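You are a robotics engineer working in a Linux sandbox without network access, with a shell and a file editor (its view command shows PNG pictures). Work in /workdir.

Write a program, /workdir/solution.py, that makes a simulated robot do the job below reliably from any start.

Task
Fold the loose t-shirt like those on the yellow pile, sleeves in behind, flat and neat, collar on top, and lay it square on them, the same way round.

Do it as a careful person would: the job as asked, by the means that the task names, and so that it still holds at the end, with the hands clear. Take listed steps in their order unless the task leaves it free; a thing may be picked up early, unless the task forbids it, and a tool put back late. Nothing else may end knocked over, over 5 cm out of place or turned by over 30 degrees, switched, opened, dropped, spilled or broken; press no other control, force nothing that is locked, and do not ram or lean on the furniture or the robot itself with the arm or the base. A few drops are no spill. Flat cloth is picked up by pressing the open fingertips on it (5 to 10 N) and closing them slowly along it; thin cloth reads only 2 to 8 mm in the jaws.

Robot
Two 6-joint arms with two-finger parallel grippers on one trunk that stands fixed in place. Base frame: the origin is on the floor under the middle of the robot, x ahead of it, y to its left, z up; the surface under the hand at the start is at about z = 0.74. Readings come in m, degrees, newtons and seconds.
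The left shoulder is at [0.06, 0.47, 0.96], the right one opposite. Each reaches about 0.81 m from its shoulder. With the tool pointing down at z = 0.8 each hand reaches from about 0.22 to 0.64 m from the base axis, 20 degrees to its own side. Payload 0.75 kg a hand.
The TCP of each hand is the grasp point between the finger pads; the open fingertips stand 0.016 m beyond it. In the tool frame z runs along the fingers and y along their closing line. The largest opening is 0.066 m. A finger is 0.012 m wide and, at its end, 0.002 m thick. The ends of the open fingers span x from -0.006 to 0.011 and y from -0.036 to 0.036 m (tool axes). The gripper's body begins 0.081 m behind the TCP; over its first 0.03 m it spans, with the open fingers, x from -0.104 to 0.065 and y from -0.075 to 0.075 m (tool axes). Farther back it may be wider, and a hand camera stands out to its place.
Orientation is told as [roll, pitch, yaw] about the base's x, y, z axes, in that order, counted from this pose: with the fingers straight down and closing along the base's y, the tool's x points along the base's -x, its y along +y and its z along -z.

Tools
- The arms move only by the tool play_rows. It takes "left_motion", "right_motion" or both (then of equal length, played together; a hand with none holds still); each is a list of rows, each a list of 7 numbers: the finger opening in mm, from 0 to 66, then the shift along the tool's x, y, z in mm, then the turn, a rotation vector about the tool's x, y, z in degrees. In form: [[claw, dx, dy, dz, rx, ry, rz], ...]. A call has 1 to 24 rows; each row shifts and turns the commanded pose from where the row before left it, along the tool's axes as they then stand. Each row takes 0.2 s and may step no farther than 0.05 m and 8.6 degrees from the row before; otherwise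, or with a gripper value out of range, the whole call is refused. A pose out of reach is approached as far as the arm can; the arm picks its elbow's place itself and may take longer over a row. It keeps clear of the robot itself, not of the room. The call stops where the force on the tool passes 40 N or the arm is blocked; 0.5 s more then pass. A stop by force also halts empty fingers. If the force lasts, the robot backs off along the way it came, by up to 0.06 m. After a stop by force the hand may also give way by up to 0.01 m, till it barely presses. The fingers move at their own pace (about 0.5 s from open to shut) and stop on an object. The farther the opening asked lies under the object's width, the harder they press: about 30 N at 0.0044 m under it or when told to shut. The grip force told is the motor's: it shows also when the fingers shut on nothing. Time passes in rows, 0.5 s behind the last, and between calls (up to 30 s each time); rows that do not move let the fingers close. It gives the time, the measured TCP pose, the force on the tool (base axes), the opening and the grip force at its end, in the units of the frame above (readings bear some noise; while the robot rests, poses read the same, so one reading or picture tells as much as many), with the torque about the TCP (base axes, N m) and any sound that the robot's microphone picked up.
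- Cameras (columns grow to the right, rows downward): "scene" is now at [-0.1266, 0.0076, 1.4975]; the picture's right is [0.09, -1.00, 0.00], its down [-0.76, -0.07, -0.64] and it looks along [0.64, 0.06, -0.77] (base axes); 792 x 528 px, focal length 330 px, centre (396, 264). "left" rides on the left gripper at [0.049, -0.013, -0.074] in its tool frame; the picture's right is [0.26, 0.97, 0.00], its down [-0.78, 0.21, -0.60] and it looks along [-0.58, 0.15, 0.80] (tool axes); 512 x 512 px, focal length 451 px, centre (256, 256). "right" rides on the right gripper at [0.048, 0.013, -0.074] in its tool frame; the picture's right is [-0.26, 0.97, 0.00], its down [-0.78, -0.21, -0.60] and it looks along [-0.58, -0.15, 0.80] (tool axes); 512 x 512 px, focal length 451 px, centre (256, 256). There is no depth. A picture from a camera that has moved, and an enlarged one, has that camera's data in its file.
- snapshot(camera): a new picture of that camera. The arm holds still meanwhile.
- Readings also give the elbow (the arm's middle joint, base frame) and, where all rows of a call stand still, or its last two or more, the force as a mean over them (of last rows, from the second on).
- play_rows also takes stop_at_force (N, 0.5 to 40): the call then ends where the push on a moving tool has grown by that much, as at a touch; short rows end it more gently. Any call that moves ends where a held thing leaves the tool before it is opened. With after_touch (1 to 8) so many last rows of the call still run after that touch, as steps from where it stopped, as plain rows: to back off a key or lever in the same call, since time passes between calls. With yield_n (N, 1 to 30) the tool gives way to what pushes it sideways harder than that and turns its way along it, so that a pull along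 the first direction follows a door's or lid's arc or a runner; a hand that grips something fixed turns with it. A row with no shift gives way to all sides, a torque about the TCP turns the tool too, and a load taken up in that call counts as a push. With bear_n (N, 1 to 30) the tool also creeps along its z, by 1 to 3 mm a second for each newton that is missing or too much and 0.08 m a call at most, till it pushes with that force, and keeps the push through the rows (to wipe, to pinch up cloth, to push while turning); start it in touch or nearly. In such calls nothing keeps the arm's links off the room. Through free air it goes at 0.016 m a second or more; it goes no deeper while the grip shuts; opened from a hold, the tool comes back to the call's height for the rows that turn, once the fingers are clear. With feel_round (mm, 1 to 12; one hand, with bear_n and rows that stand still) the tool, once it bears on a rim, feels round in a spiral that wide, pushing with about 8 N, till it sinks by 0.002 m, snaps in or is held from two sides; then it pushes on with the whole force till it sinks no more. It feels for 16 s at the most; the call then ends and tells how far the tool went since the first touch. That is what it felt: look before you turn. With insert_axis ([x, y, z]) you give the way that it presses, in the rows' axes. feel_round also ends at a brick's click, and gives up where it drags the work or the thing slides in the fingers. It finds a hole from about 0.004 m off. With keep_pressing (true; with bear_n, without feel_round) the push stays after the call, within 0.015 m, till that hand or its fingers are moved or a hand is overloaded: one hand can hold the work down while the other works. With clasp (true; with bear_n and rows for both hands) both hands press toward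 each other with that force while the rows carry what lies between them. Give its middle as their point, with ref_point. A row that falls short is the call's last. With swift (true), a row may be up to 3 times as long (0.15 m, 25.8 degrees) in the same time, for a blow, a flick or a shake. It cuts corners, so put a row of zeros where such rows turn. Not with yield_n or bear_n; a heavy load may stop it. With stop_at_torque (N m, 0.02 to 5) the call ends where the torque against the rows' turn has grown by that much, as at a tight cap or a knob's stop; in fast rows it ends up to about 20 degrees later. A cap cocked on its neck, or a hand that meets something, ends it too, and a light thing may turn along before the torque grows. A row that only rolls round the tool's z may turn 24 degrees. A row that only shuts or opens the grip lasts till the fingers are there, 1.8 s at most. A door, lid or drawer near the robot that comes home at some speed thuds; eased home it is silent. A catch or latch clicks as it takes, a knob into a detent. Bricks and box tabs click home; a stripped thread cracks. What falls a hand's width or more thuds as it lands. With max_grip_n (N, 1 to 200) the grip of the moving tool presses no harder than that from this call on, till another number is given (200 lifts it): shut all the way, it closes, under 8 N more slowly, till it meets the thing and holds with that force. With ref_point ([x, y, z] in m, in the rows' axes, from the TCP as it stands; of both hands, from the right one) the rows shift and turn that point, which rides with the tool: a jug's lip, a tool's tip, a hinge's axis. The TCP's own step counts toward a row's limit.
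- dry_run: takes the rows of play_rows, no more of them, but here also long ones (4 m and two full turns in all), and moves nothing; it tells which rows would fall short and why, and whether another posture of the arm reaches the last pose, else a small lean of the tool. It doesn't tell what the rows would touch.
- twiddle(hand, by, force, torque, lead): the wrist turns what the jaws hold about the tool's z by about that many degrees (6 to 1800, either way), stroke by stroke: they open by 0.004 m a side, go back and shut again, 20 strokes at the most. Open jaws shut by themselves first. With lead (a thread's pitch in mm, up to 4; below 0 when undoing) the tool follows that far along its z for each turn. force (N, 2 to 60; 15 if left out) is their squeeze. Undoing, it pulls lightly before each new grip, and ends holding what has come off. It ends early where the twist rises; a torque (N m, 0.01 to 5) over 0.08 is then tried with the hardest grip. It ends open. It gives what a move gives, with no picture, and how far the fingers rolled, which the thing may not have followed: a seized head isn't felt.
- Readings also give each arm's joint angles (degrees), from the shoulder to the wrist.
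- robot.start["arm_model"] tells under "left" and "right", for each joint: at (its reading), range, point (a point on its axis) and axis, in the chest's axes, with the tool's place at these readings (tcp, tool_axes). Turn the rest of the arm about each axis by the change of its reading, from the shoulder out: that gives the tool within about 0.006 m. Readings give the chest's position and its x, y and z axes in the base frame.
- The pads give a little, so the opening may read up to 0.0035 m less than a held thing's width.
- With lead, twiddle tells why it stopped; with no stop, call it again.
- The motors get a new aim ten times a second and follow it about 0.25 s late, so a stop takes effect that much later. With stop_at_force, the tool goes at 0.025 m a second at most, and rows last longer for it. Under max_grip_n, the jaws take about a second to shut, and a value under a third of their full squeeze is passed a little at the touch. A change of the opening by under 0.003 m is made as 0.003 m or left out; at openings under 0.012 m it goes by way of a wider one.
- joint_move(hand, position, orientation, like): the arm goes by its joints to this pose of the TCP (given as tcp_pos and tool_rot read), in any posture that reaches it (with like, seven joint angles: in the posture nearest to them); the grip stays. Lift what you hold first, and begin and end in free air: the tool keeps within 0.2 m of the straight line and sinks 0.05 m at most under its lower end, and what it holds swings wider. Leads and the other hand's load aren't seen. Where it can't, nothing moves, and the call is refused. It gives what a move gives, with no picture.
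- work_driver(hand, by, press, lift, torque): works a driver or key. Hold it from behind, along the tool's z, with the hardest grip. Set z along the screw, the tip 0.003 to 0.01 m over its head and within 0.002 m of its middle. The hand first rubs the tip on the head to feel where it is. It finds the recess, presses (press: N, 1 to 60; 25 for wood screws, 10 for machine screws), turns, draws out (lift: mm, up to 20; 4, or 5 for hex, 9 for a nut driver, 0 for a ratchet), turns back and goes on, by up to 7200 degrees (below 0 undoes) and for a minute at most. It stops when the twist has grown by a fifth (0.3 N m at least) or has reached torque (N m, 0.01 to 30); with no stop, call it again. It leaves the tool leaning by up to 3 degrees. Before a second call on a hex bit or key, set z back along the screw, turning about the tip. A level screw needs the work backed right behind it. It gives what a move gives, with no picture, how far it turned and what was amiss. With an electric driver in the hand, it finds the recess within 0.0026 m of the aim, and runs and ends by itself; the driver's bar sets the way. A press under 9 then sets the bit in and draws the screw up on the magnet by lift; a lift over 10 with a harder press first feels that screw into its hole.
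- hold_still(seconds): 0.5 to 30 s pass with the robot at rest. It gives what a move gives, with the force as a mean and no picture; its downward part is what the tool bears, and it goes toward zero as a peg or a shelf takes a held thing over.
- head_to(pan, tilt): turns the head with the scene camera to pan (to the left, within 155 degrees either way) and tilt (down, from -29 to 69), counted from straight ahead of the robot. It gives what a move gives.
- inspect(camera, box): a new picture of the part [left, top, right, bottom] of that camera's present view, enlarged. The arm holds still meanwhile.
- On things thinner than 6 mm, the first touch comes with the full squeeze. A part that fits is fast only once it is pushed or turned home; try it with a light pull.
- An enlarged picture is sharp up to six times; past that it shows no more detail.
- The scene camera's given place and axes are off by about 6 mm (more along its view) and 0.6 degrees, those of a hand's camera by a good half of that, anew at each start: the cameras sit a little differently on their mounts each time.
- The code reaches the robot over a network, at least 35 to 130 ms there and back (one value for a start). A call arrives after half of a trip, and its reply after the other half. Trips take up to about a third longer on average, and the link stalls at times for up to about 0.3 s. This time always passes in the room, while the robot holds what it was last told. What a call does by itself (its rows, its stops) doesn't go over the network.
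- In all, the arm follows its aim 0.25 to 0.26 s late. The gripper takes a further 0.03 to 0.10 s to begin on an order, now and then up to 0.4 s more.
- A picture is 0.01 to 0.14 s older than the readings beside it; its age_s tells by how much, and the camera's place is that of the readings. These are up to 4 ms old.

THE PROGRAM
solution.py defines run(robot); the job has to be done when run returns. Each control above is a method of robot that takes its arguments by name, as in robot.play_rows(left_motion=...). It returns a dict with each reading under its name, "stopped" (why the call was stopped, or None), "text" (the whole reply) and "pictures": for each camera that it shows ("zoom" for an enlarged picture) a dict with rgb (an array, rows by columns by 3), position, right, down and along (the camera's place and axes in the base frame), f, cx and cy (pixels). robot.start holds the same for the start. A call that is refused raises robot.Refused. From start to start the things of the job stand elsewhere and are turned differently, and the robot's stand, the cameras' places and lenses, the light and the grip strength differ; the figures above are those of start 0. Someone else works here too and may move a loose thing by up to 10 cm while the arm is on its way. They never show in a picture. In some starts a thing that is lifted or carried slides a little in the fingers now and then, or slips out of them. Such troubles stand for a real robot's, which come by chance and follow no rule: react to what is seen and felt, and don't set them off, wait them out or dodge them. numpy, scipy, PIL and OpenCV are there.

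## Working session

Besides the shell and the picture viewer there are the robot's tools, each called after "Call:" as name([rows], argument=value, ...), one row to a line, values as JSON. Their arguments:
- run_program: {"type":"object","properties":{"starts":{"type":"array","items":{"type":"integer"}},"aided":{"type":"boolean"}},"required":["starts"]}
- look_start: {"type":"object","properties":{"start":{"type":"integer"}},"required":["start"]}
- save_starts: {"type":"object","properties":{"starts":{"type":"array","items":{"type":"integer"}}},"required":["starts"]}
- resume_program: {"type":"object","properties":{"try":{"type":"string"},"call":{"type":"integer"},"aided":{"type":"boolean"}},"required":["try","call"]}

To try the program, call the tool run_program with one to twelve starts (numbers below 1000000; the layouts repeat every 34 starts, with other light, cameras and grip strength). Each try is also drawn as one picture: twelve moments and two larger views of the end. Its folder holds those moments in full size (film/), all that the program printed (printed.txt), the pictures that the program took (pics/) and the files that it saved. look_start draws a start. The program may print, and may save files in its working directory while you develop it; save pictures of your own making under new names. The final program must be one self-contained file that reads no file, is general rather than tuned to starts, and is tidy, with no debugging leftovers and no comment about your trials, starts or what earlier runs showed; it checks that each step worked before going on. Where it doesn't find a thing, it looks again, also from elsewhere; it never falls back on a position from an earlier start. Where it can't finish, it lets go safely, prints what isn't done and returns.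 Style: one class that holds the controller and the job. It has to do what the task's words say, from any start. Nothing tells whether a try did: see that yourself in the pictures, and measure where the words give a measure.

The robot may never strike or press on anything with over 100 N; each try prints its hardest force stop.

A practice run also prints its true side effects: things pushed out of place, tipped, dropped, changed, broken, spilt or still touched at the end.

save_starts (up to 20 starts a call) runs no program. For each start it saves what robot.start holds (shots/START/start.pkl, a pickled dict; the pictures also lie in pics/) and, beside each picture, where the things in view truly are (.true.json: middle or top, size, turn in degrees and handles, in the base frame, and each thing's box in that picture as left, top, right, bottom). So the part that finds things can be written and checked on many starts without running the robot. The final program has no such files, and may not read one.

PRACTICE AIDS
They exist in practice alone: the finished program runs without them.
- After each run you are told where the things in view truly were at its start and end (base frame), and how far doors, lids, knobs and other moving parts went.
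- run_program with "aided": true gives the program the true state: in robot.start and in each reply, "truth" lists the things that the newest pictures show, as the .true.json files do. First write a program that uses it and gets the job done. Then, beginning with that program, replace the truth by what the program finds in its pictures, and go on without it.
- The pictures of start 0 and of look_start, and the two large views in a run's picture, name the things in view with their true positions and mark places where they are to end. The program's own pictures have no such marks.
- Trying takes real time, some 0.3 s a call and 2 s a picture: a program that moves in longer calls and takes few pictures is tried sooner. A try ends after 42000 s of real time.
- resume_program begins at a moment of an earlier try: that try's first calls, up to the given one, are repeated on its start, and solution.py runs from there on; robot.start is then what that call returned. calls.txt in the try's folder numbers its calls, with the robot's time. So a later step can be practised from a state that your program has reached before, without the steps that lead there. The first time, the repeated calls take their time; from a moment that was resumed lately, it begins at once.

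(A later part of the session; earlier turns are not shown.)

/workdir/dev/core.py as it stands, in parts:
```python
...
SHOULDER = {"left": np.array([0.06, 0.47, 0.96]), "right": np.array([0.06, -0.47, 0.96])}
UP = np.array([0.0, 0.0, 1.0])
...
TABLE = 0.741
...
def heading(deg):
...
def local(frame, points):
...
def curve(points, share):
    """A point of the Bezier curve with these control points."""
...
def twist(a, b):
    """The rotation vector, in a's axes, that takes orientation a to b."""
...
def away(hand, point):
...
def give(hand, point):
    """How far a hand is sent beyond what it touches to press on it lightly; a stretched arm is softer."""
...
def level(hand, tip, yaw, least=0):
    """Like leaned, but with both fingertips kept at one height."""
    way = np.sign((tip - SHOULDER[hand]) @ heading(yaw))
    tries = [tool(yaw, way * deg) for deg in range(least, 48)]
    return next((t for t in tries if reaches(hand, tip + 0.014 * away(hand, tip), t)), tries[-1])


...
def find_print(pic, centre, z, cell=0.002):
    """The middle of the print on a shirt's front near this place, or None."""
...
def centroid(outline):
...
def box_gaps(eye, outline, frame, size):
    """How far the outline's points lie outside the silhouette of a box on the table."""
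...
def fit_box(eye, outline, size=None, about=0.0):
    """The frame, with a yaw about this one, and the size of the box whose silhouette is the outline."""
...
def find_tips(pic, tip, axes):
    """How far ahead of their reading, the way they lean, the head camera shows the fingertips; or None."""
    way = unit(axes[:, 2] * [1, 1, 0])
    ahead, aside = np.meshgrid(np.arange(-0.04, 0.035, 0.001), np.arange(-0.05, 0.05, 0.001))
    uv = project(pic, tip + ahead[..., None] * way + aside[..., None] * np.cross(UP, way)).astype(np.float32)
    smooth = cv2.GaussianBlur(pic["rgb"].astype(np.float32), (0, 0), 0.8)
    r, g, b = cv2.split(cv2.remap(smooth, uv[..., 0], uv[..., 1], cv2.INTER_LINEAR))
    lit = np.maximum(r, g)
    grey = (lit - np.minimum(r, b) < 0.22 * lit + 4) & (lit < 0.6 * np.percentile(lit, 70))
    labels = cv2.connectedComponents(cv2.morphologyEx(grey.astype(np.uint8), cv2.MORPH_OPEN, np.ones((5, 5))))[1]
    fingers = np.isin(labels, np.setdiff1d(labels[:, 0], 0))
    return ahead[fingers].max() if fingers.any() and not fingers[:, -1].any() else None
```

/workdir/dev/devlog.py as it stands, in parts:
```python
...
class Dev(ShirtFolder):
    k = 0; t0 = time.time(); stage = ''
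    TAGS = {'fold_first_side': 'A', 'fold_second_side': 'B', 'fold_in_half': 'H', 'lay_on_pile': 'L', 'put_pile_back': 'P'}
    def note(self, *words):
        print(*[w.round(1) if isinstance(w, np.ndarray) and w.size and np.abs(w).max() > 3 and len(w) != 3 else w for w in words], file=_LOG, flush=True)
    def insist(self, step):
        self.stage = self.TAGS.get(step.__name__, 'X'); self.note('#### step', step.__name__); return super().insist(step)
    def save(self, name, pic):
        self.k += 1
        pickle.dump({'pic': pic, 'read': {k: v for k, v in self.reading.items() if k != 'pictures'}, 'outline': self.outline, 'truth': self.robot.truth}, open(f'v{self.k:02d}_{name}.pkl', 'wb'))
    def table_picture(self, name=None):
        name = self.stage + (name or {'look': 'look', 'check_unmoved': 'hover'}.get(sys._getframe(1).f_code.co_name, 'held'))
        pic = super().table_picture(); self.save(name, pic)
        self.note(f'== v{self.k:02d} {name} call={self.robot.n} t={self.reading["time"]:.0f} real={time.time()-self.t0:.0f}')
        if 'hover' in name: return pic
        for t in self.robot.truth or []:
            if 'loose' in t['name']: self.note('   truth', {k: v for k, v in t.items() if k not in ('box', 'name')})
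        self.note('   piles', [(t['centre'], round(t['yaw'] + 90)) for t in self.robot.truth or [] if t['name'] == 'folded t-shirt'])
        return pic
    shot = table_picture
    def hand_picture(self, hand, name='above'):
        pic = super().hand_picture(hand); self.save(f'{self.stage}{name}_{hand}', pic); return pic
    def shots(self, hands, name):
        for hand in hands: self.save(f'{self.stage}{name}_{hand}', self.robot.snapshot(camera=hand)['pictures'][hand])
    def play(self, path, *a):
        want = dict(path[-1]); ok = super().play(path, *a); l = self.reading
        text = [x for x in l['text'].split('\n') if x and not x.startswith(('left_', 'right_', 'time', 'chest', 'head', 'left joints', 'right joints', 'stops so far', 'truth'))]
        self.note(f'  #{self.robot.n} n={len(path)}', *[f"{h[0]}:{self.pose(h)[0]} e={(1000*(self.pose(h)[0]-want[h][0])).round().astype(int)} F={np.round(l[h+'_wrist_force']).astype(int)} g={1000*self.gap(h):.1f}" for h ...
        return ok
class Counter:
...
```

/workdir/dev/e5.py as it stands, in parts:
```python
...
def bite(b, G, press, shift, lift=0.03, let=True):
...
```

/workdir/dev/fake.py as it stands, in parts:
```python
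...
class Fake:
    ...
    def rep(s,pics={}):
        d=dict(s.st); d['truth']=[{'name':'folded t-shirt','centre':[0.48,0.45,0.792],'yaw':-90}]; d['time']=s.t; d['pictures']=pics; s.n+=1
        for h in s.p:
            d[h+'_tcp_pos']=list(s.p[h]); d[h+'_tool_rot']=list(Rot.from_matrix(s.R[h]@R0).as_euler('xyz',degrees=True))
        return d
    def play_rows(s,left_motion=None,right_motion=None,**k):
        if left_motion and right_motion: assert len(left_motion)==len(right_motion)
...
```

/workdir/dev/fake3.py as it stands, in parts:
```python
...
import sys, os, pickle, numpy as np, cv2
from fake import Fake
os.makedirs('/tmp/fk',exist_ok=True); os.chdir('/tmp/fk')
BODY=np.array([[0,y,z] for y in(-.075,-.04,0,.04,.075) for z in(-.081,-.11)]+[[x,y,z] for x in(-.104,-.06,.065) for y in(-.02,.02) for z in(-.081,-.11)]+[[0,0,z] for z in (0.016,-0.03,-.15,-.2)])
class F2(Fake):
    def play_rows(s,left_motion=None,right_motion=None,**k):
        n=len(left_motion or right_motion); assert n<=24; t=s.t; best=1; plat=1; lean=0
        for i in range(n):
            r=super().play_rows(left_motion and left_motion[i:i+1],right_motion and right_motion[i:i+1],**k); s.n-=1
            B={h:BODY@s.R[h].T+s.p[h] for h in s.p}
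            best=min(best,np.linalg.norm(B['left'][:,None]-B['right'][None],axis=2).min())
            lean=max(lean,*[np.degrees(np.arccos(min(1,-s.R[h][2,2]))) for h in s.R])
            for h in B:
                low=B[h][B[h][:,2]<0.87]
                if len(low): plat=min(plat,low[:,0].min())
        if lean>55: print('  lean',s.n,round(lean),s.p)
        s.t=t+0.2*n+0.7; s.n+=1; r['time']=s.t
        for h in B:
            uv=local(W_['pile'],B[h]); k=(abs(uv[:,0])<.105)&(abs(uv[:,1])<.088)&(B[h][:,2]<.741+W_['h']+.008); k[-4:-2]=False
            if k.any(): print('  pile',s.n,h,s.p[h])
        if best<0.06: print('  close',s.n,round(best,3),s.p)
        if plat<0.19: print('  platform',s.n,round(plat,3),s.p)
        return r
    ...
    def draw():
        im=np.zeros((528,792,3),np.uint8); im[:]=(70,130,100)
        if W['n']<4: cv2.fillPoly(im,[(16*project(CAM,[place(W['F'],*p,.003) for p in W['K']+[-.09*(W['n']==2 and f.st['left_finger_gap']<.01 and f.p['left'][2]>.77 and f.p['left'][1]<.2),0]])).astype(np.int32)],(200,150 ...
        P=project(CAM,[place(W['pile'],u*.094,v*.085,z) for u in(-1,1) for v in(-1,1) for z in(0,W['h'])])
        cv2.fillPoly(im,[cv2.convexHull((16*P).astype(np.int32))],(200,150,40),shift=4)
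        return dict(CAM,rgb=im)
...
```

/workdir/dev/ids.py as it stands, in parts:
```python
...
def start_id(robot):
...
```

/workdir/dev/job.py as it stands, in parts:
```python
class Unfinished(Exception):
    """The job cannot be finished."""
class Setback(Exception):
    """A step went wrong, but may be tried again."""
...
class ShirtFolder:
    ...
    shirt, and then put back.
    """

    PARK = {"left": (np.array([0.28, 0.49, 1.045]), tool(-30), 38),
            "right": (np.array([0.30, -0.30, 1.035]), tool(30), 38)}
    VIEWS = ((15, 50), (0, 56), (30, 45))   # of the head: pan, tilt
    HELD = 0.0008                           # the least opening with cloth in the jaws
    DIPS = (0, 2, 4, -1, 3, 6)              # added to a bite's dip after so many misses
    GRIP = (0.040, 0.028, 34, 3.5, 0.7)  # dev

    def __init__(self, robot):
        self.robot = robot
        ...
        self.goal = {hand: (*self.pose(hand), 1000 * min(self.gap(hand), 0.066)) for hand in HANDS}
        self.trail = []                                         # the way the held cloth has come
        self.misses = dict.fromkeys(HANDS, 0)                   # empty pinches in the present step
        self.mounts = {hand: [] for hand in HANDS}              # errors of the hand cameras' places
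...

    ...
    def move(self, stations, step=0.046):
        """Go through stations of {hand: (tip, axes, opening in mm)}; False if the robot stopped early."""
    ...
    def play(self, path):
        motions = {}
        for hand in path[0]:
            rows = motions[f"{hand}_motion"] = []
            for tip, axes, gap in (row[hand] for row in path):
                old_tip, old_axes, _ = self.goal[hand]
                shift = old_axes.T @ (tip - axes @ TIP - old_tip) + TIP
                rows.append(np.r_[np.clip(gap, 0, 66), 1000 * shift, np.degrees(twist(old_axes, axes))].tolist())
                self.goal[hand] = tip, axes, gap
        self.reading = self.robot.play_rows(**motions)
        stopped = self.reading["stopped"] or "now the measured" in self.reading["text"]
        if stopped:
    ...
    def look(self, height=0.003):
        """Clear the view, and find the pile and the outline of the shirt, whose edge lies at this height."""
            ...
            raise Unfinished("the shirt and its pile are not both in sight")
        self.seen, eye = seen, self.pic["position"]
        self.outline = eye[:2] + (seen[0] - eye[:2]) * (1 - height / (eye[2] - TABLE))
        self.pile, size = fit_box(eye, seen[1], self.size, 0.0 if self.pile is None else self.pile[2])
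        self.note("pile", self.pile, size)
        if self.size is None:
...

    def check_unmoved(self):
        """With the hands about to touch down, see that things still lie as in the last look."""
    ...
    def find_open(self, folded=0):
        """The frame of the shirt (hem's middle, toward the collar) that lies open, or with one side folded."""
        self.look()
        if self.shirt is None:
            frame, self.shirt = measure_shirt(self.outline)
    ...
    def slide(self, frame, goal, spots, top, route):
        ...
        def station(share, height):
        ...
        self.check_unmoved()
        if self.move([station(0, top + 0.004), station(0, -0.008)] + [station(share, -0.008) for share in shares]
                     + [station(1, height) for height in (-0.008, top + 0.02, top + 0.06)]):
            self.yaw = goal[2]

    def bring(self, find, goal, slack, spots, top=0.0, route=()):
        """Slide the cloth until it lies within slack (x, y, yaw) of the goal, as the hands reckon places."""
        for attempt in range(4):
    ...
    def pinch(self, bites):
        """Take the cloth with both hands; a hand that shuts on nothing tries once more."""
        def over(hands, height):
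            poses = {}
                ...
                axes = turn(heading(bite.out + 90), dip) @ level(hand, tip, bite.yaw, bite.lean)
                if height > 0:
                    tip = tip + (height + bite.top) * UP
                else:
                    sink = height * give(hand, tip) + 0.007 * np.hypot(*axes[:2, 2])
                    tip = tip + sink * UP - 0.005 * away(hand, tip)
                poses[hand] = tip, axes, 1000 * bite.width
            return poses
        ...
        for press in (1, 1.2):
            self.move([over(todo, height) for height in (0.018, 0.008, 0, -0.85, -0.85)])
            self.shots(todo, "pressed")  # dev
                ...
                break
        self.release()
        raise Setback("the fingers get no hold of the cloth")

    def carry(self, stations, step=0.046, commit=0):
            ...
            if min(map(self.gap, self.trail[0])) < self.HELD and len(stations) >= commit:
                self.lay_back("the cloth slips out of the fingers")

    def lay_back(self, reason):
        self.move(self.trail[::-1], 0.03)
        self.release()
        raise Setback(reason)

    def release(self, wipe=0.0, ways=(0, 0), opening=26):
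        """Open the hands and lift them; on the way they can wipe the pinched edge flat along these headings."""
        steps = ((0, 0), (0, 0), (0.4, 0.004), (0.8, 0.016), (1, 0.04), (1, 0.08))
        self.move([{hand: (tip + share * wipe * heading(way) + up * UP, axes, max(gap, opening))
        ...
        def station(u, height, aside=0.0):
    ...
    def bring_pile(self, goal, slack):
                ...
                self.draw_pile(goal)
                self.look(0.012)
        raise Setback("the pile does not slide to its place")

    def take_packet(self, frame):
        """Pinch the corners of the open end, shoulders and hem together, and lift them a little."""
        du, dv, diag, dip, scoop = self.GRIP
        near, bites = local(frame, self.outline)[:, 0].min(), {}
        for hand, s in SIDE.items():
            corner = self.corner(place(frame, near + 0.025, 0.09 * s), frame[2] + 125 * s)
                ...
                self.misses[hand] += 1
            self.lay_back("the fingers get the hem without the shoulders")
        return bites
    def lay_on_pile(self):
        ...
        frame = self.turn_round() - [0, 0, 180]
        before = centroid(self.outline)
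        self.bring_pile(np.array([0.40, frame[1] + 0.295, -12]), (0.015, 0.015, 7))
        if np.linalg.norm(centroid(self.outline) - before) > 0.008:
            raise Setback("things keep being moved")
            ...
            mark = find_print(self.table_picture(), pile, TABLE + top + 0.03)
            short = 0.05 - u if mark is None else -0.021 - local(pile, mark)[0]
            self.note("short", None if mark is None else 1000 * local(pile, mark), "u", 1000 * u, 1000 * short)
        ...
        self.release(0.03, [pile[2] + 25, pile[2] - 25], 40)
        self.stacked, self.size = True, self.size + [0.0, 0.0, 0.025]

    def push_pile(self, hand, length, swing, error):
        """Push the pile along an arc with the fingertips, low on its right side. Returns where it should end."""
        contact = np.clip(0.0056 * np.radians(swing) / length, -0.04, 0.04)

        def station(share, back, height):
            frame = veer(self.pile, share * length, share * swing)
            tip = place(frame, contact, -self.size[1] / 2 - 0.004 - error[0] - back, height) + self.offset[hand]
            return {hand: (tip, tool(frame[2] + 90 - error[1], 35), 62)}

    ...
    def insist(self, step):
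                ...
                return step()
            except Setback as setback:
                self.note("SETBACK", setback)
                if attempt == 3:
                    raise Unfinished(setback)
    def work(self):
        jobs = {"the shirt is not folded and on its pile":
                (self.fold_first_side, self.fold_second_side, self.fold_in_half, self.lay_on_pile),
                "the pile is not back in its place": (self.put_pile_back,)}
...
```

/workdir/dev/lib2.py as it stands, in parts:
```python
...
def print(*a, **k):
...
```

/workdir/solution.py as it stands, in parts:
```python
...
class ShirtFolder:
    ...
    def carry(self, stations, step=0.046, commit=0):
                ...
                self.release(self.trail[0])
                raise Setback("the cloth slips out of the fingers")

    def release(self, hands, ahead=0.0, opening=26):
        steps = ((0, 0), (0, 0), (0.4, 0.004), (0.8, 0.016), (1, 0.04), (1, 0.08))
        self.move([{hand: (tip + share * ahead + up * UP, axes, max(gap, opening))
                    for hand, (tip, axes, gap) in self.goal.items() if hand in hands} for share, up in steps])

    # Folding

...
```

```bash
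cd /workdir/dev; python3 - <<'E'
c=open('core.py').read()
c=c.replace("not fingers[:, -1].any()","not fingers[:, -5:].any()")
open('core.py','w').write(c)
j=open('job.py').read()
def rep(a,b):
    global j
    assert j.count(a)==1,(j.count(a),a)
    j=j.replace(a,b)
rep("        def over(hands, height):","        def over(hands, height, press=0.0):")
rep('''                if height > 0:
                    tip = tip + (height + bite.top) * UP
                else:
                    sink = height * give(hand, tip) + 0.007 * np.hypot(*axes[:2, 2])
                    tip = tip + sink * UP - 0.005 * away(hand, tip)
''','''                if height:
                    tip = tip + (height + bite.top) * UP
                else:
                    touch = 0.007 * np.hypot(*axes[:2, 2])      # leaning fingers touch with their edge
                    tip = tip + (touch - press * give(hand, tip)) * UP - 0.005 * away(hand, tip)
''')
rep("self.move([over(todo, height) for height in (0.018, 0.008, 0, -0.85, -0.85)])","self.move([over(todo, height) for height in (0.018, 0.008, 0)] + [over(todo, 0, 0.85)] * 2)")
# play keeps the goal if refused
rep('''        motions = {}
        for hand in path[0]:''','''        motions, goal = {}, dict(self.goal)
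        for hand in path[0]:''')
rep("old_tip, old_axes, _ = self.goal[hand]","old_tip, old_axes, _ = goal[hand]")
rep('''                self.goal[hand] = tip, axes, gap
        self.reading = self.robot.play_rows(**motions)
''','''                goal[hand] = tip, axes, gap
        self.reading, self.goal = self.robot.play_rows(**motions), goal
''')
# outline at a height
rep('''        self.seen, eye = seen, self.pic["position"]
        self.outline = eye[:2] + (seen[0] - eye[:2]) * (1 - height / (eye[2] - TABLE))
        self.pile, size = fit_box(eye, seen[1], self.size, 0.0 if self.pile is None else self.pile[2])
''','''        self.seen = seen
        self.trace(height)
        self.pile, size = fit_box(self.pic["position"], seen[1], self.size, 0.0 if self.pile is None else self.pile[2])
''')
rep('''    def check_unmoved(self):''','''    def trace(self, height):
        eye = self.pic["position"]
        self.outline = eye[:2] + (self.seen[0] - eye[:2]) * (1 - height / (eye[2] - TABLE))

    def check_unmoved(self):''')
rep("                self.look(0.012)\n","                self.look()\n")
rep("before = centroid(self.outline)","before = centroid(self.seen[0])")
rep("np.linalg.norm(centroid(self.outline) - before)","np.linalg.norm(centroid(self.seen[0]) - before)")
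rep('''        du, dv, diag, dip, scoop = self.GRIP
''','''        du, dv, diag, dip, scoop = self.GRIP
        self.trace(0.005)
''')
rep('''        if self.move([station(0, top + 0.004), station(0, -0.008)] + [station(share, -0.008) for share in shares]
                     + [station(1, height) for height in (-0.008, top + 0.02, top + 0.06)]):
            self.yaw = goal[2]
''','''        self.move([station(0, top + 0.004), station(0, -0.008)] + [station(share, -0.008) for share in shares]
                  + [station(1, height) for height in (-0.008, top + 0.02, top + 0.06)])
        reached = min(shares, key=lambda share: sum(np.linalg.norm(twist(axes, self.goal[hand][1]))
                                                    for hand, (_, axes, _) in station(share, 0).items()))
        self.yaw = curve(points, reached)[2]
''')
rep('''                self.lay_back("the cloth slips out of the fingers")

    def lay_back(self, reason):
        self.move(self.trail[::-1], 0.03)
        self.release()
        raise Setback(reason)
''','''                raise Setback("the cloth slips out of the fingers")

    def let_go(self):
        """Lay what the hands still hold back the way it has come."""
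        if any(gap == 0 for _, _, gap in self.goal.values()):
            self.move(self.trail[::-1], 0.03)
            self.release()
''')
rep('''self.lay_back("the fingers get the hem without the shoulders")''','''raise Setback("the fingers get the hem without the shoulders")''')
rep("        self.release()\n        raise Setback(\"the fingers get no hold","        raise Setback(\"the fingers get no hold")
rep('''        steps = ((0, 0), (0, 0), (0.4, 0.004)''','''        self.trail = []
        steps = ((0, 0), (0, 0), (0.4, 0.004)''')
rep('''            except Setback as setback:
                self.note("SETBACK", setback)
''','''            except (Setback, self.robot.Refused) as setback:
                self.note("SETBACK", setback)
                self.let_go()
''')
rep('''        self.stacked, self.size = True, self.size + [0.0, 0.0, 0.025]
''','''        self.stacked, self.size = True, self.size + [0.0, 0.0, 0.025]

    def check_stack(self):
        self.look()
        mark = find_print(self.pic, self.pile, TABLE + self.size[2])
        gaps = box_gaps(self.pic["position"], self.seen[1], self.pile, self.size)
        self.note("stack", None if mark is None else 1000 * local(self.pile, mark), 1000 * np.percentile(gaps, [0, 50, 95, 100]))
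        if mark is None or np.linalg.norm(local(self.pile, mark) - self.PRINT) > 0.03 or gaps.max() > 0.045:
            raise Unfinished("it has not come to lie square there")
''')
rep("short = 0.05 - u if mark is None else -0.021 - local(pile, mark)[0]","short = 0.05 - u if mark is None else (self.PRINT - local(pile, mark))[0]")
rep('''    GRIP = (''','''    PRINT = np.array([-0.021, 0.003])       # where the print of a folded shirt lies, from its middle
    GRIP = (''')
rep("self.fold_in_half, self.lay_on_pile),","self.fold_in_half, self.lay_on_pile,\n                 self.check_stack),")
rep('''        self.look()
        errors = {hand: np.zeros(2)''','''        self.look()
        errors = {hand: np.zeros(2)''')
open('job.py','w').write(j)
d=open('devlog.py').read().replace("'put_pile_back': 'P'","'put_pile_back': 'P', 'check_stack': 'C'")
open('devlog.py','w').write(d)
f=open('fake3.py').read()
f=f.replace("from fake import Fake","from fake import Fake\nfrom ik import ik")
f=f.replace("            lean=max(","""            for h in s.p:
                q=ik(h,s.p[h],s.R[h])
                if max(abs(q[5]),abs(q[3]))>168 and q[4]>15: print('  joint',s.n,h,s.p[h].round(2),q.round())
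            lean=max(""")
open('fake3.py','w').write(f)
E
cat > e14.py <<'E'
def run(robot):
    sid = start_id(robot); job = Dev(Counter(robot))
    k = [0,1,2,3,4,5,8,9,12,14,16,19].index(sid)
    job.GRIP = (*((0.040, 0.028, 34), (0.047, 0.031, 34), (0.044, 0.028, 20), (0.040, 0.030, 45))[k % 4], *((4, 0.7), (6, 0.7), (5, 0.3))[k % 3])
    job.note('start', sid, job.GRIP)
    try: job.work()
    except Exception: job.note(traceback.format_exc())
E
cat core.py job.py devlog.py ids.py e14.py > ../solution.py; python3 fake3.py 9 3 1 2 2>&1 | uniq | grep -v table | cut -c1-170 | head -120
```

```text
  drawn [ 0.401  0.192 -9.215]
  close 104 0.058 {'left': array([ 0.36 , -0.017,  0.792]), 'right': array([ 0.355, -0.181,  0.787])}
  close 106 0.058 {'left': array([ 0.357, -0.012,  0.751]), 'right': array([ 0.351, -0.185,  0.749])}
  close 109 0.041 {'left': array([ 0.371, -0.024,  0.74 ]), 'right': array([ 0.363, -0.171,  0.741])}
  close 112 0.042 {'left': array([ 0.391, -0.024,  0.866]), 'right': array([ 0.383, -0.17 ,  0.861])}
  close 116 0.041 {'left': array([ 0.371, -0.024,  0.744]), 'right': array([ 0.363, -0.171,  0.745])}
  close 117 0.041 {'left': array([ 0.371, -0.024,  0.824]), 'right': array([ 0.363, -0.171,  0.825])}
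  close 118 0.041 {'left': array([0.283, 0.488, 1.061]), 'right': array([ 0.303, -0.298,  1.051])}
Not done: the shirt is not folded and on its pile, as the shirt and its pile are not both in sight.
Not done: the pile is not back in its place, as the shirt and its pile are not both in sight.
9 time 158.8 calls 140 [ 0.401  0.192 -9.215]
SETBACK the fingers get the hem without the shoulders
  platform 57 0.185 {'left': array([0.272, 0.072, 0.782]), 'right': array([ 0.266, -0.061,  0.782])}
  platform 59 0.183 {'left': array([0.27 , 0.076, 0.753]), 'right': array([ 0.263, -0.065,  0.753])}
  platform 62 0.183 {'left': array([0.27 , 0.076, 0.745]), 'right': array([ 0.263, -0.065,  0.744])}
  platform 65 0.188 {'left': array([0.292, 0.076, 0.956]), 'right': array([ 0.286, -0.067,  0.956])}
  drawn [  0.399   0.172 -14.11 ]
  pile 100 left [ 0.371 -0.026  0.75 ]
  close 103 0.054 {'left': array([ 0.384, -0.039,  0.739]), 'right': array([ 0.364, -0.187,  0.742])}
  close 106 0.055 {'left': array([ 0.404, -0.039,  0.865]), 'right': array([ 0.384, -0.187,  0.861])}
  pile 110 left [ 0.383 -0.037  0.743]
  close 110 0.06 {'left': array([ 0.383, -0.037,  0.743]), 'right': array([ 0.364, -0.187,  0.746])}
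Not done: the shirt is not folded and on its pile, as the shirt and its pile are not both in sight.
Not done: the pile is not back in its place, as the shirt and its pile are not both in sight.
3 time 152.3 calls 134 [  0.399   0.172 -14.11 ]
SETBACK the fingers get the hem without the shoulders
  drawn [  0.397   0.171 -12.964]
Not done: the shirt is not folded and on its pile, as the shirt and its pile are not both in sight.
Not done: the pile is not back in its place, as the shirt and its pile are not both in sight.
1 time 152.1 calls 134 [  0.397   0.171 -12.964]
SETBACK the fingers get the hem without the shoulders
  drawn [  0.399   0.179 -11.09 ]
Not done: the shirt is not folded and on its pile, as the shirt and its pile are not both in sight.
Not done: the pile is not back in its place, as the shirt and its pile are not both in sight.
2 time 152.1 calls 134 [  0.399   0.179 -11.09 ]
SETBACK the fingers get the hem without the shoulders
```

```bash
cd /workdir/dev; python3 - <<'E'
c=open('core.py').read()
c=c.replace('''    """Like leaned, but with both fingertips kept at one height."""
    way = np.sign((tip - SHOULDER[hand]) @ heading(yaw))
''','''    """A tool with both fingertips at one height that leans along its yaw as far as it takes to reach."""
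    way = 1 if least else np.sign((tip - SHOULDER[hand]) @ heading(yaw))
''')
open('core.py','w').write(c)
f=open('fake3.py').read()
f=f.replace("if W['n']<4: cv2.fillPoly","if W['n']<4 and not (W['n']==3 and f.st['left_finger_gap']<.01 and f.p['left'][2]>.8): cv2.fillPoly")
open('fake3.py','w').write(f)
E
cat core.py job.py devlog.py ids.py e14.py > ../solution.py; python3 fake3.py 9 3 1 2 0 4 2>&1 | uniq | grep -v "table\|platform 5\|platform 6" | cut -c1-170 | head -120
```

```text
  drawn [ 0.401  0.192 -9.215]
Not done: the shirt is not folded and on its pile, as it has not come to lie square there.
  push right [  0.1  -30.82] [  0.41    0.239 -23.076]
  push left [  0.12 -21.37] [  0.479   0.331 -39.811]
  push left [ 0.13 60.17] [ 0.499  0.449 22.112]
9 time 201.5 calls 146 [ 0.499  0.449 22.112]

  drawn [  0.399   0.172 -14.11 ]
  pile 100 left [ 0.371 -0.026  0.75 ]
Not done: the shirt is not folded and on its pile, as it has not come to lie square there.
  push right [  0.1  -23.87] [  0.421   0.233 -29.432]
  push left [ 0.12 -6.13] [  0.492   0.334 -35.411]
  push left [ 0.12 59.85] [ 0.511  0.453 23.506]
3 time 195.4 calls 140 [ 0.511  0.453 23.506]

  drawn [  0.397   0.171 -12.964]
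Not done: the shirt is not folded and on its pile, as it has not come to lie square there.
  push right [  0.1  -25.55] [  0.424   0.231 -29.55 ]
  push left [ 0.12 -4.67] [  0.484   0.333 -34.142]
  push left [ 0.12 54.19] [ 0.498  0.457 22.129]
1 time 195.2 calls 140 [ 0.498  0.457 22.129]

  drawn [  0.399   0.179 -11.09 ]
Not done: the shirt is not folded and on its pile, as it has not come to lie square there.
  push right [  0.1  -27.89] [  0.414   0.229 -26.315]
  push left [  0.12 -12.94] [  0.483   0.328 -37.609]
  push left [ 0.13 59.9 ] [ 0.502  0.452 22.837]
2 time 195.4 calls 140 [ 0.502  0.452 22.837]

  drawn [  0.397   0.165 -12.633]
  pile 106 left [ 0.35  -0.033  0.751]
Not done: the shirt is not folded and on its pile, as it has not come to lie square there.
  push right [  0.1  -25.89] [  0.422   0.232 -28.734]
  push left [ 0.12 -7.15] [  0.494   0.331 -34.747]
  push left [ 0.13 60.13] [ 0.509  0.451 23.954]
0 time 202.3 calls 146 [ 0.509  0.451 23.954]

  platform 13 0.176 {'left': array([0.251, 0.126, 0.777]), 'right': array([ 0.361, -0.194,  0.777])}
  platform 15 0.173 {'left': array([0.249, 0.13 , 0.751]), 'right': array([ 0.357, -0.198,  0.751])}
  platform 18 0.173 {'left': array([0.249, 0.13 , 0.744]), 'right': array([ 0.357, -0.198,  0.743])}
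  platform 21 0.185 {'left': array([0.473, 0.149, 0.791]), 'right': array([ 0.464, -0.188,  0.781])}
  drawn [  0.401   0.175 -14.986]
Not done: the shirt is not folded and on its pile, as it has not come to lie square there.
  push right [  0.1  -22.64] [  0.431   0.213 -24.111]
  push left [ 0.13 -6.72] [  0.489   0.322 -31.98 ]
  push left [ 0.07 28.12] [ 0.508  0.387 -4.052]
  push left [ 0.06 24.61] [ 0.506  0.441 20.837]
  push left [0.01 0.92] [ 0.498  0.455 17.762]
4 time 220.6 calls 150 [ 0.498  0.455 17.762]
```

```bash
cd /workdir/dev; sed -i 's/frame\[1\] + 0.295/frame[1] + 0.305/' job.py; cat core.py job.py devlog.py ids.py e14.py > ../solution.py; python3 fake3.py 3 0 2>&1 | uniq | grep -v "table\|platform 5\|platform 6\|push" | cut -c1-170
```

```text
  drawn [  0.399   0.182 -14.11 ]
Not done: the shirt is not folded and on its pile, as it has not come to lie square there.
3 time 195.0 calls 140 [ 0.511  0.453 23.32 ]

  drawn [  0.397   0.175 -12.633]
Not done: the shirt is not folded and on its pile, as it has not come to lie square there.
0 time 202.5 calls 146 [ 0.508  0.451 23.832]
```

Call:
run_program(starts=[0,1,2,3,4,5,8,9,12,14,16,19], aided=true)

```text
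start 0: the program ran to its end; ended at 246 s after 159 calls; force stops 0; side effects: none; picture: runs/015_start0/film.png
truly, at the start (base frame, m): loose t-shirt middle [0.479, 0.049, 0.742], its own corners (two of the hem, then the upper outer ends) [[0.263, -0.138, 0.742], [0.234, 0.194, 0.742], [0.572, 0.31, 0.743], [0.616, -0.193, 0.743]], the middle of its top edge [0.681, 0.066, 0.742], 100% lying open; folded t-shirt middle [0.484, 0.467, 0.792], turned -77.0 degrees; folded t-shirt middle [0.49, 0.464, 0.771], turned -76.0 degrees
truly, at the end (base frame, m): loose t-shirt middle [0.48, 0.463, 0.815], its own corners (two of the hem, then the upper outer ends) [[0.574, 0.501, 0.818], [0.582, 0.461, 0.818], [0.486, 0.52, 0.818], [0.519, 0.419, 0.812]], the middle of its top edge [0.57, 0.483, 0.837], 25% lying open; watch strap box middle [0.328, -0.442, 0.748], turned -86.0 degrees; folded t-shirt middle [0.509, 0.475, 0.792], turned -79.0 degrees; folded t-shirt middle [0.492, 0.47, 0.771], turned -76.0 degrees; earphone box middle [0.428, -0.442, 0.748], turned -95.0 degrees; folded t-shirt middle [0.495, 0.475, 0.75], turned -76.0 degrees; kraft mailer left inner wall middle [0.343, -0.587, 0.741], turned to 0.0 degrees (shut 90.0, open 0.0); kraft mailer left wall top middle [0.343, -0.618, 0.741], turned to 0.0 degrees (shut 90.0, open 0.0)
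truly, parts that move: kraft mailer left inner wall turns from 90 (shut) to 0 (open) degrees: 0 at the start, 0 to 0 on the way, 0 at the end; kraft mailer left wall top turns from 90 (shut) to 0 (open) degrees: 0 at the start, 0 to 0 on the way, 0 at the end; kraft mailer left outer wall turns from 90 (shut) to 0 (open) degrees: -0 at the start, -0 to -0 on the way, -0 at the end

start 1: the program ran to its end; ended at 257 s after 151 calls; force stops 0; side effects: none; picture: runs/015_start1/film.png
truly, at the start (base frame, m): loose t-shirt middle [0.479, 0.049, 0.742], its own corners (two of the hem, then the upper outer ends) [[0.263, -0.138, 0.742], [0.234, 0.194, 0.742], [0.572, 0.31, 0.743], [0.616, -0.193, 0.743]], the middle of its top edge [0.681, 0.066, 0.742], 100% lying open; folded t-shirt middle [0.481, 0.433, 0.792], turned -86.0 degrees; folded t-shirt middle [0.487, 0.43, 0.771], turned -85.0 degrees; watch strap box middle [0.328, -0.442, 0.748], turned -86.0 degrees; earphone box middle [0.428, -0.442, 0.748], turned -95.0 degrees; folded t-shirt middle [0.493, 0.434, 0.75], turned -88.0 degrees
truly, at the end (base frame, m): loose t-shirt middle [0.467, 0.436, 0.816], its own corners (two of the hem, then the upper outer ends) [[0.568, 0.459, 0.817], [0.571, 0.404, 0.817], [0.489, 0.49, 0.819], [0.477, 0.373, 0.811]], the middle of its top edge [0.555, 0.429, 0.826], 25% lying open; watch strap box middle [0.328, -0.442, 0.748], turned -86.0 degrees; folded t-shirt middle [0.479, 0.438, 0.792], turned -83.0 degrees; folded t-shirt middle [0.485, 0.438, 0.771], turned -82.0 degrees; earphone box middle [0.428, -0.442, 0.748], turned -95.0 degrees; folded t-shirt middle [0.49, 0.442, 0.75], turned -85.0 degrees; kraft mailer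 left inner wall middle [0.343, -0.587, 0.741], turned to 0.0 degrees (shut 90.0, open 0.0); kraft mailer left wall top middle [0.343, -0.618, 0.741], turned to 0.0 degrees (shut 90.0, open 0.0)
truly, parts that move: kraft mailer left inner wall turns from 90 (shut) to 0 (open) degrees: 0 at the start, 0 to 0 on the way, 0 at the end; kraft mailer left wall top turns from 90 (shut) to 0 (open) degrees: 0 at the start, 0 to 0 on the way, 0 at the end

start 2: the program ran to its end; ended at 268 s after 146 calls; force stops 0; side effects: none; picture: runs/015_start2/film.png
truly, at the start (base frame, m): loose t-shirt middle [0.479, 0.049, 0.742], its own corners (two of the hem, then the upper outer ends) [[0.263, -0.138, 0.742], [0.234, 0.194, 0.742], [0.572, 0.31, 0.743], [0.616, -0.193, 0.743]], the middle of its top edge [0.681, 0.066, 0.742], 100% lying open; folded t-shirt middle [0.478, 0.44, 0.792], turned -89.0 degrees; folded t-shirt middle [0.485, 0.434, 0.771], turned -88.0 degrees; watch strap box middle [0.328, -0.442, 0.748], turned -86.0 degrees; earphone box middle [0.428, -0.442, 0.748], turned -95.0 degrees; folded t-shirt middle [0.487, 0.438, 0.75], turned -91.0 degrees
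truly, at the end (base frame, m): loose t-shirt middle [0.469, 0.442, 0.814], its own corners (two of the hem, then the upper outer ends) [[0.57, 0.442, 0.812], [0.569, 0.395, 0.814], [0.492, 0.486, 0.816], [0.495, 0.384, 0.812]], the middle of its top edge [0.569, 0.436, 0.815], 26% lying open; folded t-shirt middle [0.477, 0.445, 0.792], turned -92.0 degrees; watch strap box middle [0.328, -0.442, 0.748], turned -86.0 degrees; folded t-shirt middle [0.481, 0.438, 0.771], turned -91.0 degrees; earphone box middle [0.428, -0.442, 0.748], turned -95.0 degrees; folded t-shirt middle [0.486, 0.438, 0.75], turned -92.0 degrees; kraft mailer left inner wall middle [0.343, -0.587, 0.741], turned to 0.0 degrees (shut 90.0, open 0.0); kraft mailer left wall top middle [0.343, -0.618, 0.741], turned to 0.0 degrees (shut 90.0, open 0.0)
truly, parts that move: kraft mailer left inner wall turns from 90 (shut) to 0 (open) degrees: 0 at the start, 0 to 0 on the way, 0 at the end; kraft mailer left wall top turns from 90 (shut) to 0 (open) degrees: 0 at the start, 0 to 0 on the way, 0 at the end

start 3: the program ran to its end; ended at 235 s after 145 calls; force stops 0; side effects: none; picture: runs/015_start3/film.png
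truly, at the start (base frame, m): loose t-shirt middle [0.479, 0.049, 0.742], its own corners (two of the hem, then the upper outer ends) [[0.263, -0.138, 0.742], [0.234, 0.194, 0.742], [0.572, 0.31, 0.743], [0.616, -0.193, 0.743]], the middle of its top edge [0.681, 0.066, 0.742], 100% lying open; folded t-shirt middle [0.472, 0.479, 0.792], turned -103.0 degrees; folded t-shirt middle [0.473, 0.466, 0.771], turned -102.0 degrees
truly, at the end (base frame, m): loose t-shirt middle [0.468, 0.496, 0.816], its own corners (two of the hem, then the upper outer ends) [[0.558, 0.485, 0.824], [0.554, 0.445, 0.818], [0.504, 0.477, 0.812], [0.471, 0.448, 0.811]], the middle of its top edge [0.546, 0.463, 0.817], 25% lying open; folded t-shirt middle [0.477, 0.481, 0.792], turned -96.0 degrees; watch strap box middle [0.328, -0.442, 0.748], turned -86.0 degrees; folded t-shirt middle [0.48, 0.472, 0.771], turned -95.0 degrees; earphone box middle [0.428, -0.442, 0.748], turned -95.0 degrees; folded t-shirt middle [0.484, 0.475, 0.75], turned -96.0 degrees; kraft mailer left inner wall middle [0.343, -0.587, 0.741], turned to 0.0 degrees (shut 90.0, open 0.0); kraft mailer left wall top middle [0.343, -0.618, 0.741], turned to 0.0 degrees (shut 90.0, open 0.0)
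truly, parts that move: kraft mailer left inner wall turns from 90 (shut) to 0 (open) degrees: 0 at the start, 0 to 0 on the way, 0 at the end; kraft mailer left wall top turns from 90 (shut) to 0 (open) degrees: 0 at the start, 0 to 0 on the way, 0 at the end

start 4: the program ran to its end; ended at 311 s after 218 calls; force stops 0; side effects: none; picture: runs/015_start4/film.png
truly, at the start (base frame, m): loose t-shirt middle [0.479, 0.049, 0.742], its own corners (two of the hem, then the upper outer ends) [[0.263, -0.138, 0.742], [0.234, 0.194, 0.742], [0.572, 0.31, 0.743], [0.616, -0.193, 0.743]], the middle of its top edge [0.681, 0.066, 0.742], 100% lying open; folded t-shirt middle [0.431, 0.459, 0.792], turned -110.0 degrees; folded t-shirt middle [0.431, 0.45, 0.771], turned -108.0 degrees; folded t-shirt middle [0.438, 0.456, 0.75], turned -111.0 degrees
truly, at the end (base frame, m): loose t-shirt middle [0.405, -0.168, 0.753], its own corners (two of the hem, then the upper outer ends) [[0.343, -0.036, 0.761], [0.326, -0.185, 0.755], [0.368, -0.228, 0.752], [0.419, -0.218, 0.771]], the middle of its top edge [0.347, -0.257, 0.743], 33% lying open; folded t-shirt middle [0.429, 0.464, 0.792], turned -111.0 degrees; folded t-shirt middle [0.428, 0.456, 0.771], turned -110.0 degrees; watch strap box middle [0.328, -0.442, 0.748], turned -86.0 degrees; folded t-shirt middle [0.434, 0.462, 0.75], turned -112.0 degrees; earphone box middle [0.428, -0.442, 0.748], turned -95.0 degrees; kraft mailer left inner wall middle [0.343, -0.587, 0.741], turned to 0.0 degrees (shut 90.0, open 0.0); kraft mailer left wall top middle [0.343, -0.618, 0.741], turned to 0.0 degrees (shut 90.0, open 0.0)
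truly, parts that move: kraft mailer left inner wall turns from 90 (shut) to 0 (open) degrees: 0 at the start, 0 to 0 on the way, 0 at the end; kraft mailer left wall top turns from 90 (shut) to 0 (open) degrees: 0 at the start, 0 to 0 on the way, 0 at the end; kraft mailer left outer wall turns from 90 (shut) to 0 (open) degrees: -0 at the start, -0 to -0 on the way, -0 at the end; kraft mailer left back ear turns from 90 (shut) to 0 (open) degrees: 0 at the start, 0 to 0 on the way, 0 at the end; kraft mailer left front ear turns from 90 (shut) to 0 (open) degrees: -0 at the start, -0 to -0 on the way, -0 at the end; kraft mailer left lid wing turns from 90 (shut) to 0 (open) degrees: 0 at the start, 0 to 0 on the way, 0 at the end
Not done: the shirt is not folded and on its pile, as the fingers get the hem without the shoulders.

start 5: the program ran to its end; ended at 246 s after 156 calls; force stops 0; side effects: none; picture: runs/015_start5/film.png
truly, at the start (base frame, m): loose t-shirt middle [0.479, 0.049, 0.742], its own corners (two of the hem, then the upper outer ends) [[0.263, -0.138, 0.742], [0.234, 0.194, 0.742], [0.572, 0.31, 0.743], [0.616, -0.193, 0.743]], the middle of its top edge [0.681, 0.066, 0.742], 100% lying open; watch strap box middle [0.328, -0.442, 0.748], turned -86.0 degrees; folded t-shirt middle [0.441, 0.445, 0.792], turned -90.0 degrees; earphone box middle [0.428, -0.442, 0.748], turned -95.0 degrees; folded t-shirt middle [0.448, 0.439, 0.771], turned -89.0 degrees
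truly, at the end (base frame, m): loose t-shirt middle [0.441, 0.453, 0.814], its own corners (two of the hem, then the upper outer ends) [[0.55, 0.447, 0.81], [0.54, 0.399, 0.823], [0.443, 0.494, 0.82], [0.448, 0.411, 0.807]], the middle of its top edge [0.517, 0.431, 0.811], 28% lying open; folded t-shirt middle [0.435, 0.452, 0.792], turned -95.0 degrees; folded t-shirt middle [0.438, 0.442, 0.771], turned -94.0 degrees; watch strap box middle [0.328, -0.442, 0.748], turned -86.0 degrees; folded t-shirt middle [0.443, 0.437, 0.75], turned -95.0 degrees; earphone box middle [0.428, -0.442, 0.748], turned -95.0 degrees; kraft mailer left inner wall middle [0.343, -0.587, 0.741], turned to 0.0 degrees (shut 90.0, open 0.0)
truly, parts that move: kraft mailer left inner wall turns from 90 (shut) to 0 (open) degrees: 0 at the start, 0 to 0 on the way, 0 at the end; kraft mailer left wall top turns from 90 (shut) to 0 (open) degrees: 0 at the start, 0 to 0 on the way, 0 at the end; kraft mailer left outer wall turns from 90 (shut) to 0 (open) degrees: -0 at the start, -0 to -0 on the way, -0 at the end

start 8: the program ran to its end; ended at 269 s after 157 calls; force stops 0; side effects: none; picture: runs/015_start8/film.png
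truly, at the start (base frame, m): loose t-shirt middle [0.479, 0.049, 0.742], its own corners (two of the hem, then the upper outer ends) [[0.263, -0.137, 0.742], [0.234, 0.194, 0.742], [0.572, 0.31, 0.743], [0.616, -0.193, 0.743]], the middle of its top edge [0.681, 0.066, 0.742], 100% lying open; folded t-shirt middle [0.478, 0.449, 0.792], turned -75.0 degrees; folded t-shirt middle [0.484, 0.445, 0.771], turned -74.0 degrees; folded t-shirt middle [0.488, 0.455, 0.75], turned -77.0 degrees; earphone box middle [0.428, -0.442, 0.748], turned -95.0 degrees; watch strap box middle [0.328, -0.442, 0.748], turned -86.0 degrees
truly, at the end (base frame, m): loose t-shirt middle [0.475, 0.45, 0.817], its own corners (two of the hem, then the upper outer ends) [[0.579, 0.475, 0.819], [0.575, 0.433, 0.818], [0.511, 0.411, 0.818], [0.521, 0.411, 0.814]], the middle of its top edge [0.549, 0.464, 0.815], 25% lying open; folded t-shirt middle [0.478, 0.451, 0.792], turned -72.0 degrees; watch strap box middle [0.328, -0.442, 0.748], turned -86.0 degrees; folded t-shirt middle [0.484, 0.445, 0.771], turned -71.0 degrees; earphone box middle [0.428, -0.442, 0.748], turned -95.0 degrees; folded t-shirt middle [0.487, 0.453, 0.75], turned -73.0 degrees; kraft mailer left inner wall middle [0.343, -0.587, 0.741], turned to 0.0 degrees (shut 90.0, open 0.0); kraft mailer left wall top middle [0.343, -0.618, 0.741], turned to 0.0 degrees (shut 90.0, open 0.0)
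truly, parts that move: kraft mailer left inner wall turns from 90 (shut) to 0 (open) degrees: 0 at the start, 0 to 0 on the way, 0 at the end; kraft mailer left wall top turns from 90 (shut) to 0 (open) degrees: 0 at the start, 0 to 0 on the way, 0 at the end

start 9: the program ran to its end; ended at 227 s after 154 calls; force stops 0; side effects: none; picture: runs/015_start9/film.png
truly, at the start (base frame, m): loose t-shirt middle [0.479, 0.049, 0.742], its own corners (two of the hem, then the upper outer ends) [[0.263, -0.138, 0.742], [0.234, 0.194, 0.742], [0.572, 0.31, 0.743], [0.616, -0.193, 0.743]], the middle of its top edge [0.681, 0.066, 0.742], 100% lying open; folded t-shirt middle [0.433, 0.446, 0.792], turned -80.0 degrees; folded t-shirt middle [0.44, 0.445, 0.771], turned -79.0 degrees; folded t-shirt middle [0.444, 0.452, 0.75], turned -81.0 degrees
truly, at the end (base frame, m): loose t-shirt middle [0.43, 0.445, 0.815], its own corners (two of the hem, then the upper outer ends) [[0.517, 0.471, 0.819], [0.517, 0.415, 0.824], [0.449, 0.487, 0.817], [0.461, 0.402, 0.811]], the middle of its top edge [0.523, 0.453, 0.83], 25% lying open; folded t-shirt middle [0.464, 0.445, 0.792], turned -83.0 degrees; folded t-shirt middle [0.45, 0.442, 0.771], turned -76.0 degrees; watch strap box middle [0.328, -0.442, 0.748], turned -86.0 degrees; folded t-shirt middle [0.453, 0.448, 0.75], turned -76.0 degrees; earphone box middle [0.428, -0.442, 0.748], turned -95.0 degrees; kraft mailer left inner wall middle [0.343, -0.587, 0.741], turned to 0.0 degrees (shut 90.0, open 0.0); kraft mailer left wall top middle [0.343, -0.618, 0.741], turned to 0.0 degrees (shut 90.0, open 0.0)
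truly, parts that move: kraft mailer left inner wall turns from 90 (shut) to 0 (open) degrees: 0 at the start, 0 to 0 on the way, 0 at the end; kraft mailer left wall top turns from 90 (shut) to 0 (open) degrees: 0 at the start, 0 to 0 on the way, 0 at the end; kraft mailer left outer wall turns from 90 (shut) to 0 (open) degrees: -0 at the start, -0 to -0 on the way, -0 at the end

start 12: the program ran to its end; ended at 249 s after 156 calls; force stops 0; side effects: none; picture: runs/015_start12/film.png
truly, at the start (base frame, m): loose t-shirt middle [0.479, 0.049, 0.742], its own corners (two of the hem, then the upper outer ends) [[0.263, -0.138, 0.742], [0.234, 0.194, 0.742], [0.572, 0.31, 0.743], [0.616, -0.193, 0.743]], the middle of its top edge [0.681, 0.066, 0.742], 100% lying open; watch strap box middle [0.328, -0.442, 0.748], turned -86.0 degrees; earphone box middle [0.428, -0.442, 0.748], turned -95.0 degrees
truly, at the end (base frame, m): loose t-shirt middle [0.482, 0.518, 0.815], its own corners (two of the hem, then the upper outer ends) [[0.589, 0.519, 0.815], [0.582, 0.483, 0.816], [0.51, 0.579, 0.817], [0.503, 0.468, 0.811]], the middle of its top edge [0.573, 0.51, 0.824], 25% lying open; watch strap box middle [0.328, -0.442, 0.748], turned -86.0 degrees; folded t-shirt middle [0.499, 0.51, 0.792], turned -96.0 degrees; folded t-shirt middle [0.497, 0.508, 0.771], turned -88.0 degrees; earphone box middle [0.428, -0.442, 0.748], turned -95.0 degrees; folded t-shirt middle [0.501, 0.511, 0.75], turned -88.0 degrees; kraft mailer left inner wall middle [0.343, -0.587, 0.741], turned to 0.0 degrees (shut 90.0, open 0.0)
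truly, parts that move: kraft mailer left inner wall turns from 90 (shut) to 0 (open) degrees: 0 at the start, 0 to 0 on the way, 0 at the end; kraft mailer left wall top turns from 90 (shut) to 0 (open) degrees: 0 at the start, 0 to 0 on the way, 0 at the end; kraft mailer left outer wall turns from 90 (shut) to 0 (open) degrees: -0 at the start, -0 to -0 on the way, -0 at the end

start 14: the program ran to its end; ended at 276 s after 159 calls; force stops 0; side effects: none; picture: runs/015_start14/film.png
truly, at the start (base frame, m): loose t-shirt middle [0.479, 0.049, 0.742], its own corners (two of the hem, then the upper outer ends) [[0.263, -0.138, 0.742], [0.234, 0.194, 0.742], [0.572, 0.31, 0.743], [0.616, -0.193, 0.743]], the middle of its top edge [0.681, 0.066, 0.742], 100% lying open; folded t-shirt middle [0.424, 0.467, 0.792], turned -88.0 degrees; folded t-shirt middle [0.43, 0.462, 0.771], turned -87.0 degrees; folded t-shirt middle [0.435, 0.466, 0.75], turned -90.0 degrees
truly, at the end (base frame, m): loose t-shirt middle [0.421, 0.472, 0.817], its own corners (two of the hem, then the upper outer ends) [[0.52, 0.479, 0.826], [0.519, 0.454, 0.818], [0.442, 0.525, 0.819], [0.438, 0.42, 0.82]], the middle of its top edge [0.506, 0.476, 0.833], 24% lying open; folded t-shirt middle [0.426, 0.472, 0.792], turned -85.0 degrees; folded t-shirt middle [0.433, 0.471, 0.771], turned -83.0 degrees; watch strap box middle [0.328, -0.442, 0.748], turned -86.0 degrees; folded t-shirt middle [0.438, 0.468, 0.75], turned -83.0 degrees; earphone box middle [0.428, -0.442, 0.748], turned -95.0 degrees; kraft mailer left inner wall middle [0.343, -0.587, 0.741], turned to 0.0 degrees (shut 90.0, open 0.0); kraft mailer left wall top middle [0.343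, -0.618, 0.741], turned to 0.0 degrees (shut 90.0, open 0.0)
truly, parts that move: kraft mailer left inner wall turns from 90 (shut) to 0 (open) degrees: 0 at the start, 0 to 0 on the way, 0 at the end; kraft mailer left wall top turns from 90 (shut) to 0 (open) degrees: 0 at the start, 0 to 0 on the way, 0 at the end; kraft mailer left outer wall turns from 90 (shut) to 0 (open) degrees: -0 at the start, -0 to -0 on the way, -0 at the end; kraft mailer left back ear turns from 90 (shut) to 0 (open) degrees: 0 at the start, 0 to 0 on the way, 0 at the end

start 16: the program ran to its end; ended at 227 s after 151 calls; force stops 0; side effects: none; picture: runs/015_start16/film.png
truly, at the start (base frame, m): loose t-shirt middle [0.479, 0.049, 0.742], its own corners (two of the hem, then the upper outer ends) [[0.263, -0.138, 0.742], [0.234, 0.194, 0.742], [0.572, 0.31, 0.743], [0.616, -0.193, 0.743]], the middle of its top edge [0.681, 0.066, 0.742], 100% lying open; folded t-shirt middle [0.48, 0.451, 0.792], turned -77.0 degrees; folded t-shirt middle [0.487, 0.449, 0.771], turned -76.0 degrees; folded t-shirt middle [0.491, 0.457, 0.75], turned -78.0 degrees; watch strap box middle [0.328, -0.442, 0.748], turned -86.0 degrees; earphone box middle [0.428, -0.442, 0.748], turned -95.0 degrees
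truly, at the end (base frame, m): loose t-shirt middle [0.469, 0.427, 0.815], its own corners (two of the hem, then the upper outer ends) [[0.547, 0.47, 0.823], [0.566, 0.416, 0.812], [0.471, 0.468, 0.822], [0.489, 0.395, 0.807]], the middle of its top edge [0.564, 0.451, 0.82], 26% lying open; folded t-shirt middle [0.475, 0.45, 0.792], turned -79.0 degrees; watch strap box middle [0.328, -0.442, 0.748], turned -86.0 degrees; folded t-shirt middle [0.482, 0.449, 0.771], turned -78.0 degrees; earphone box middle [0.428, -0.442, 0.748], turned -95.0 degrees; folded t-shirt middle [0.485, 0.449, 0.75], turned -80.0 degrees; kraft mailer left inner wall middle [0.343, -0.587, 0.741], turned to 0.0 degrees (shut 90.0, open 0.0); kraft mailer left wall top middle [0.343, -0.618, 0.741], turned to 0.0 degrees (shut 90.0, open 0.0)
truly, parts that move: kraft mailer left inner wall turns from 90 (shut) to 0 (open) degrees: 0 at the start, 0 to 0 on the way, 0 at the end; kraft mailer left wall top turns from 90 (shut) to 0 (open) degrees: 0 at the start, 0 to 0 on the way, 0 at the end

start 19: the program ran to its end; ended at 249 s after 155 calls; force stops 0; side effects: none; picture: runs/015_start19/film.png
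truly, at the start (base frame, m): loose t-shirt middle [0.479, 0.049, 0.742], its own corners (two of the hem, then the upper outer ends) [[0.263, -0.138, 0.742], [0.234, 0.194, 0.742], [0.572, 0.31, 0.743], [0.616, -0.193, 0.743]], the middle of its top edge [0.681, 0.066, 0.742], 100% lying open; folded t-shirt middle [0.501, 0.451, 0.792], turned -68.0 degrees; folded t-shirt middle [0.507, 0.443, 0.771], turned -67.0 degrees; folded t-shirt middle [0.51, 0.453, 0.75], turned -69.0 degrees; watch strap box middle [0.328, -0.442, 0.748], turned -86.0 degrees; earphone box middle [0.428, -0.442, 0.748], turned -95.0 degrees
truly, at the end (base frame, m): loose t-shirt middle [0.476, 0.464, 0.816], its own corners (two of the hem, then the upper outer ends) [[0.545, 0.527, 0.817], [0.605, 0.451, 0.814], [0.449, 0.484, 0.811], [0.486, 0.437, 0.807]], the middle of its top edge [0.545, 0.513, 0.828], 28% lying open; watch strap box middle [0.328, -0.442, 0.748], turned -86.0 degrees; folded t-shirt middle [0.481, 0.473, 0.792], turned -64.0 degrees; earphone box middle [0.428, -0.442, 0.748], turned -95.0 degrees; folded t-shirt middle [0.486, 0.465, 0.771], turned -63.0 degrees; folded t-shirt middle [0.493, 0.459, 0.75], turned -66.0 degrees; kraft mailer left inner wall middle [0.343, -0.587, 0.741], turned to 0.0 degrees (shut 90.0, open 0.0); kraft mailer left wall top middle [0.343, -0.618, 0.741], turned to 0.0 degrees (shut 90.0, open 0.0)
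truly, parts that move: kraft mailer left inner wall turns from 90 (shut) to 0 (open) degrees: 0 at the start, 0 to 0 on the way, 0 at the end; kraft mailer left wall top turns from 90 (shut) to 0 (open) degrees: 0 at the start, 0 to 0 on the way, 0 at the end; kraft mailer left outer wall turns from 90 (shut) to 0 (open) degrees: -0 at the start, -0 to -0 on the way, -0 at the end
```

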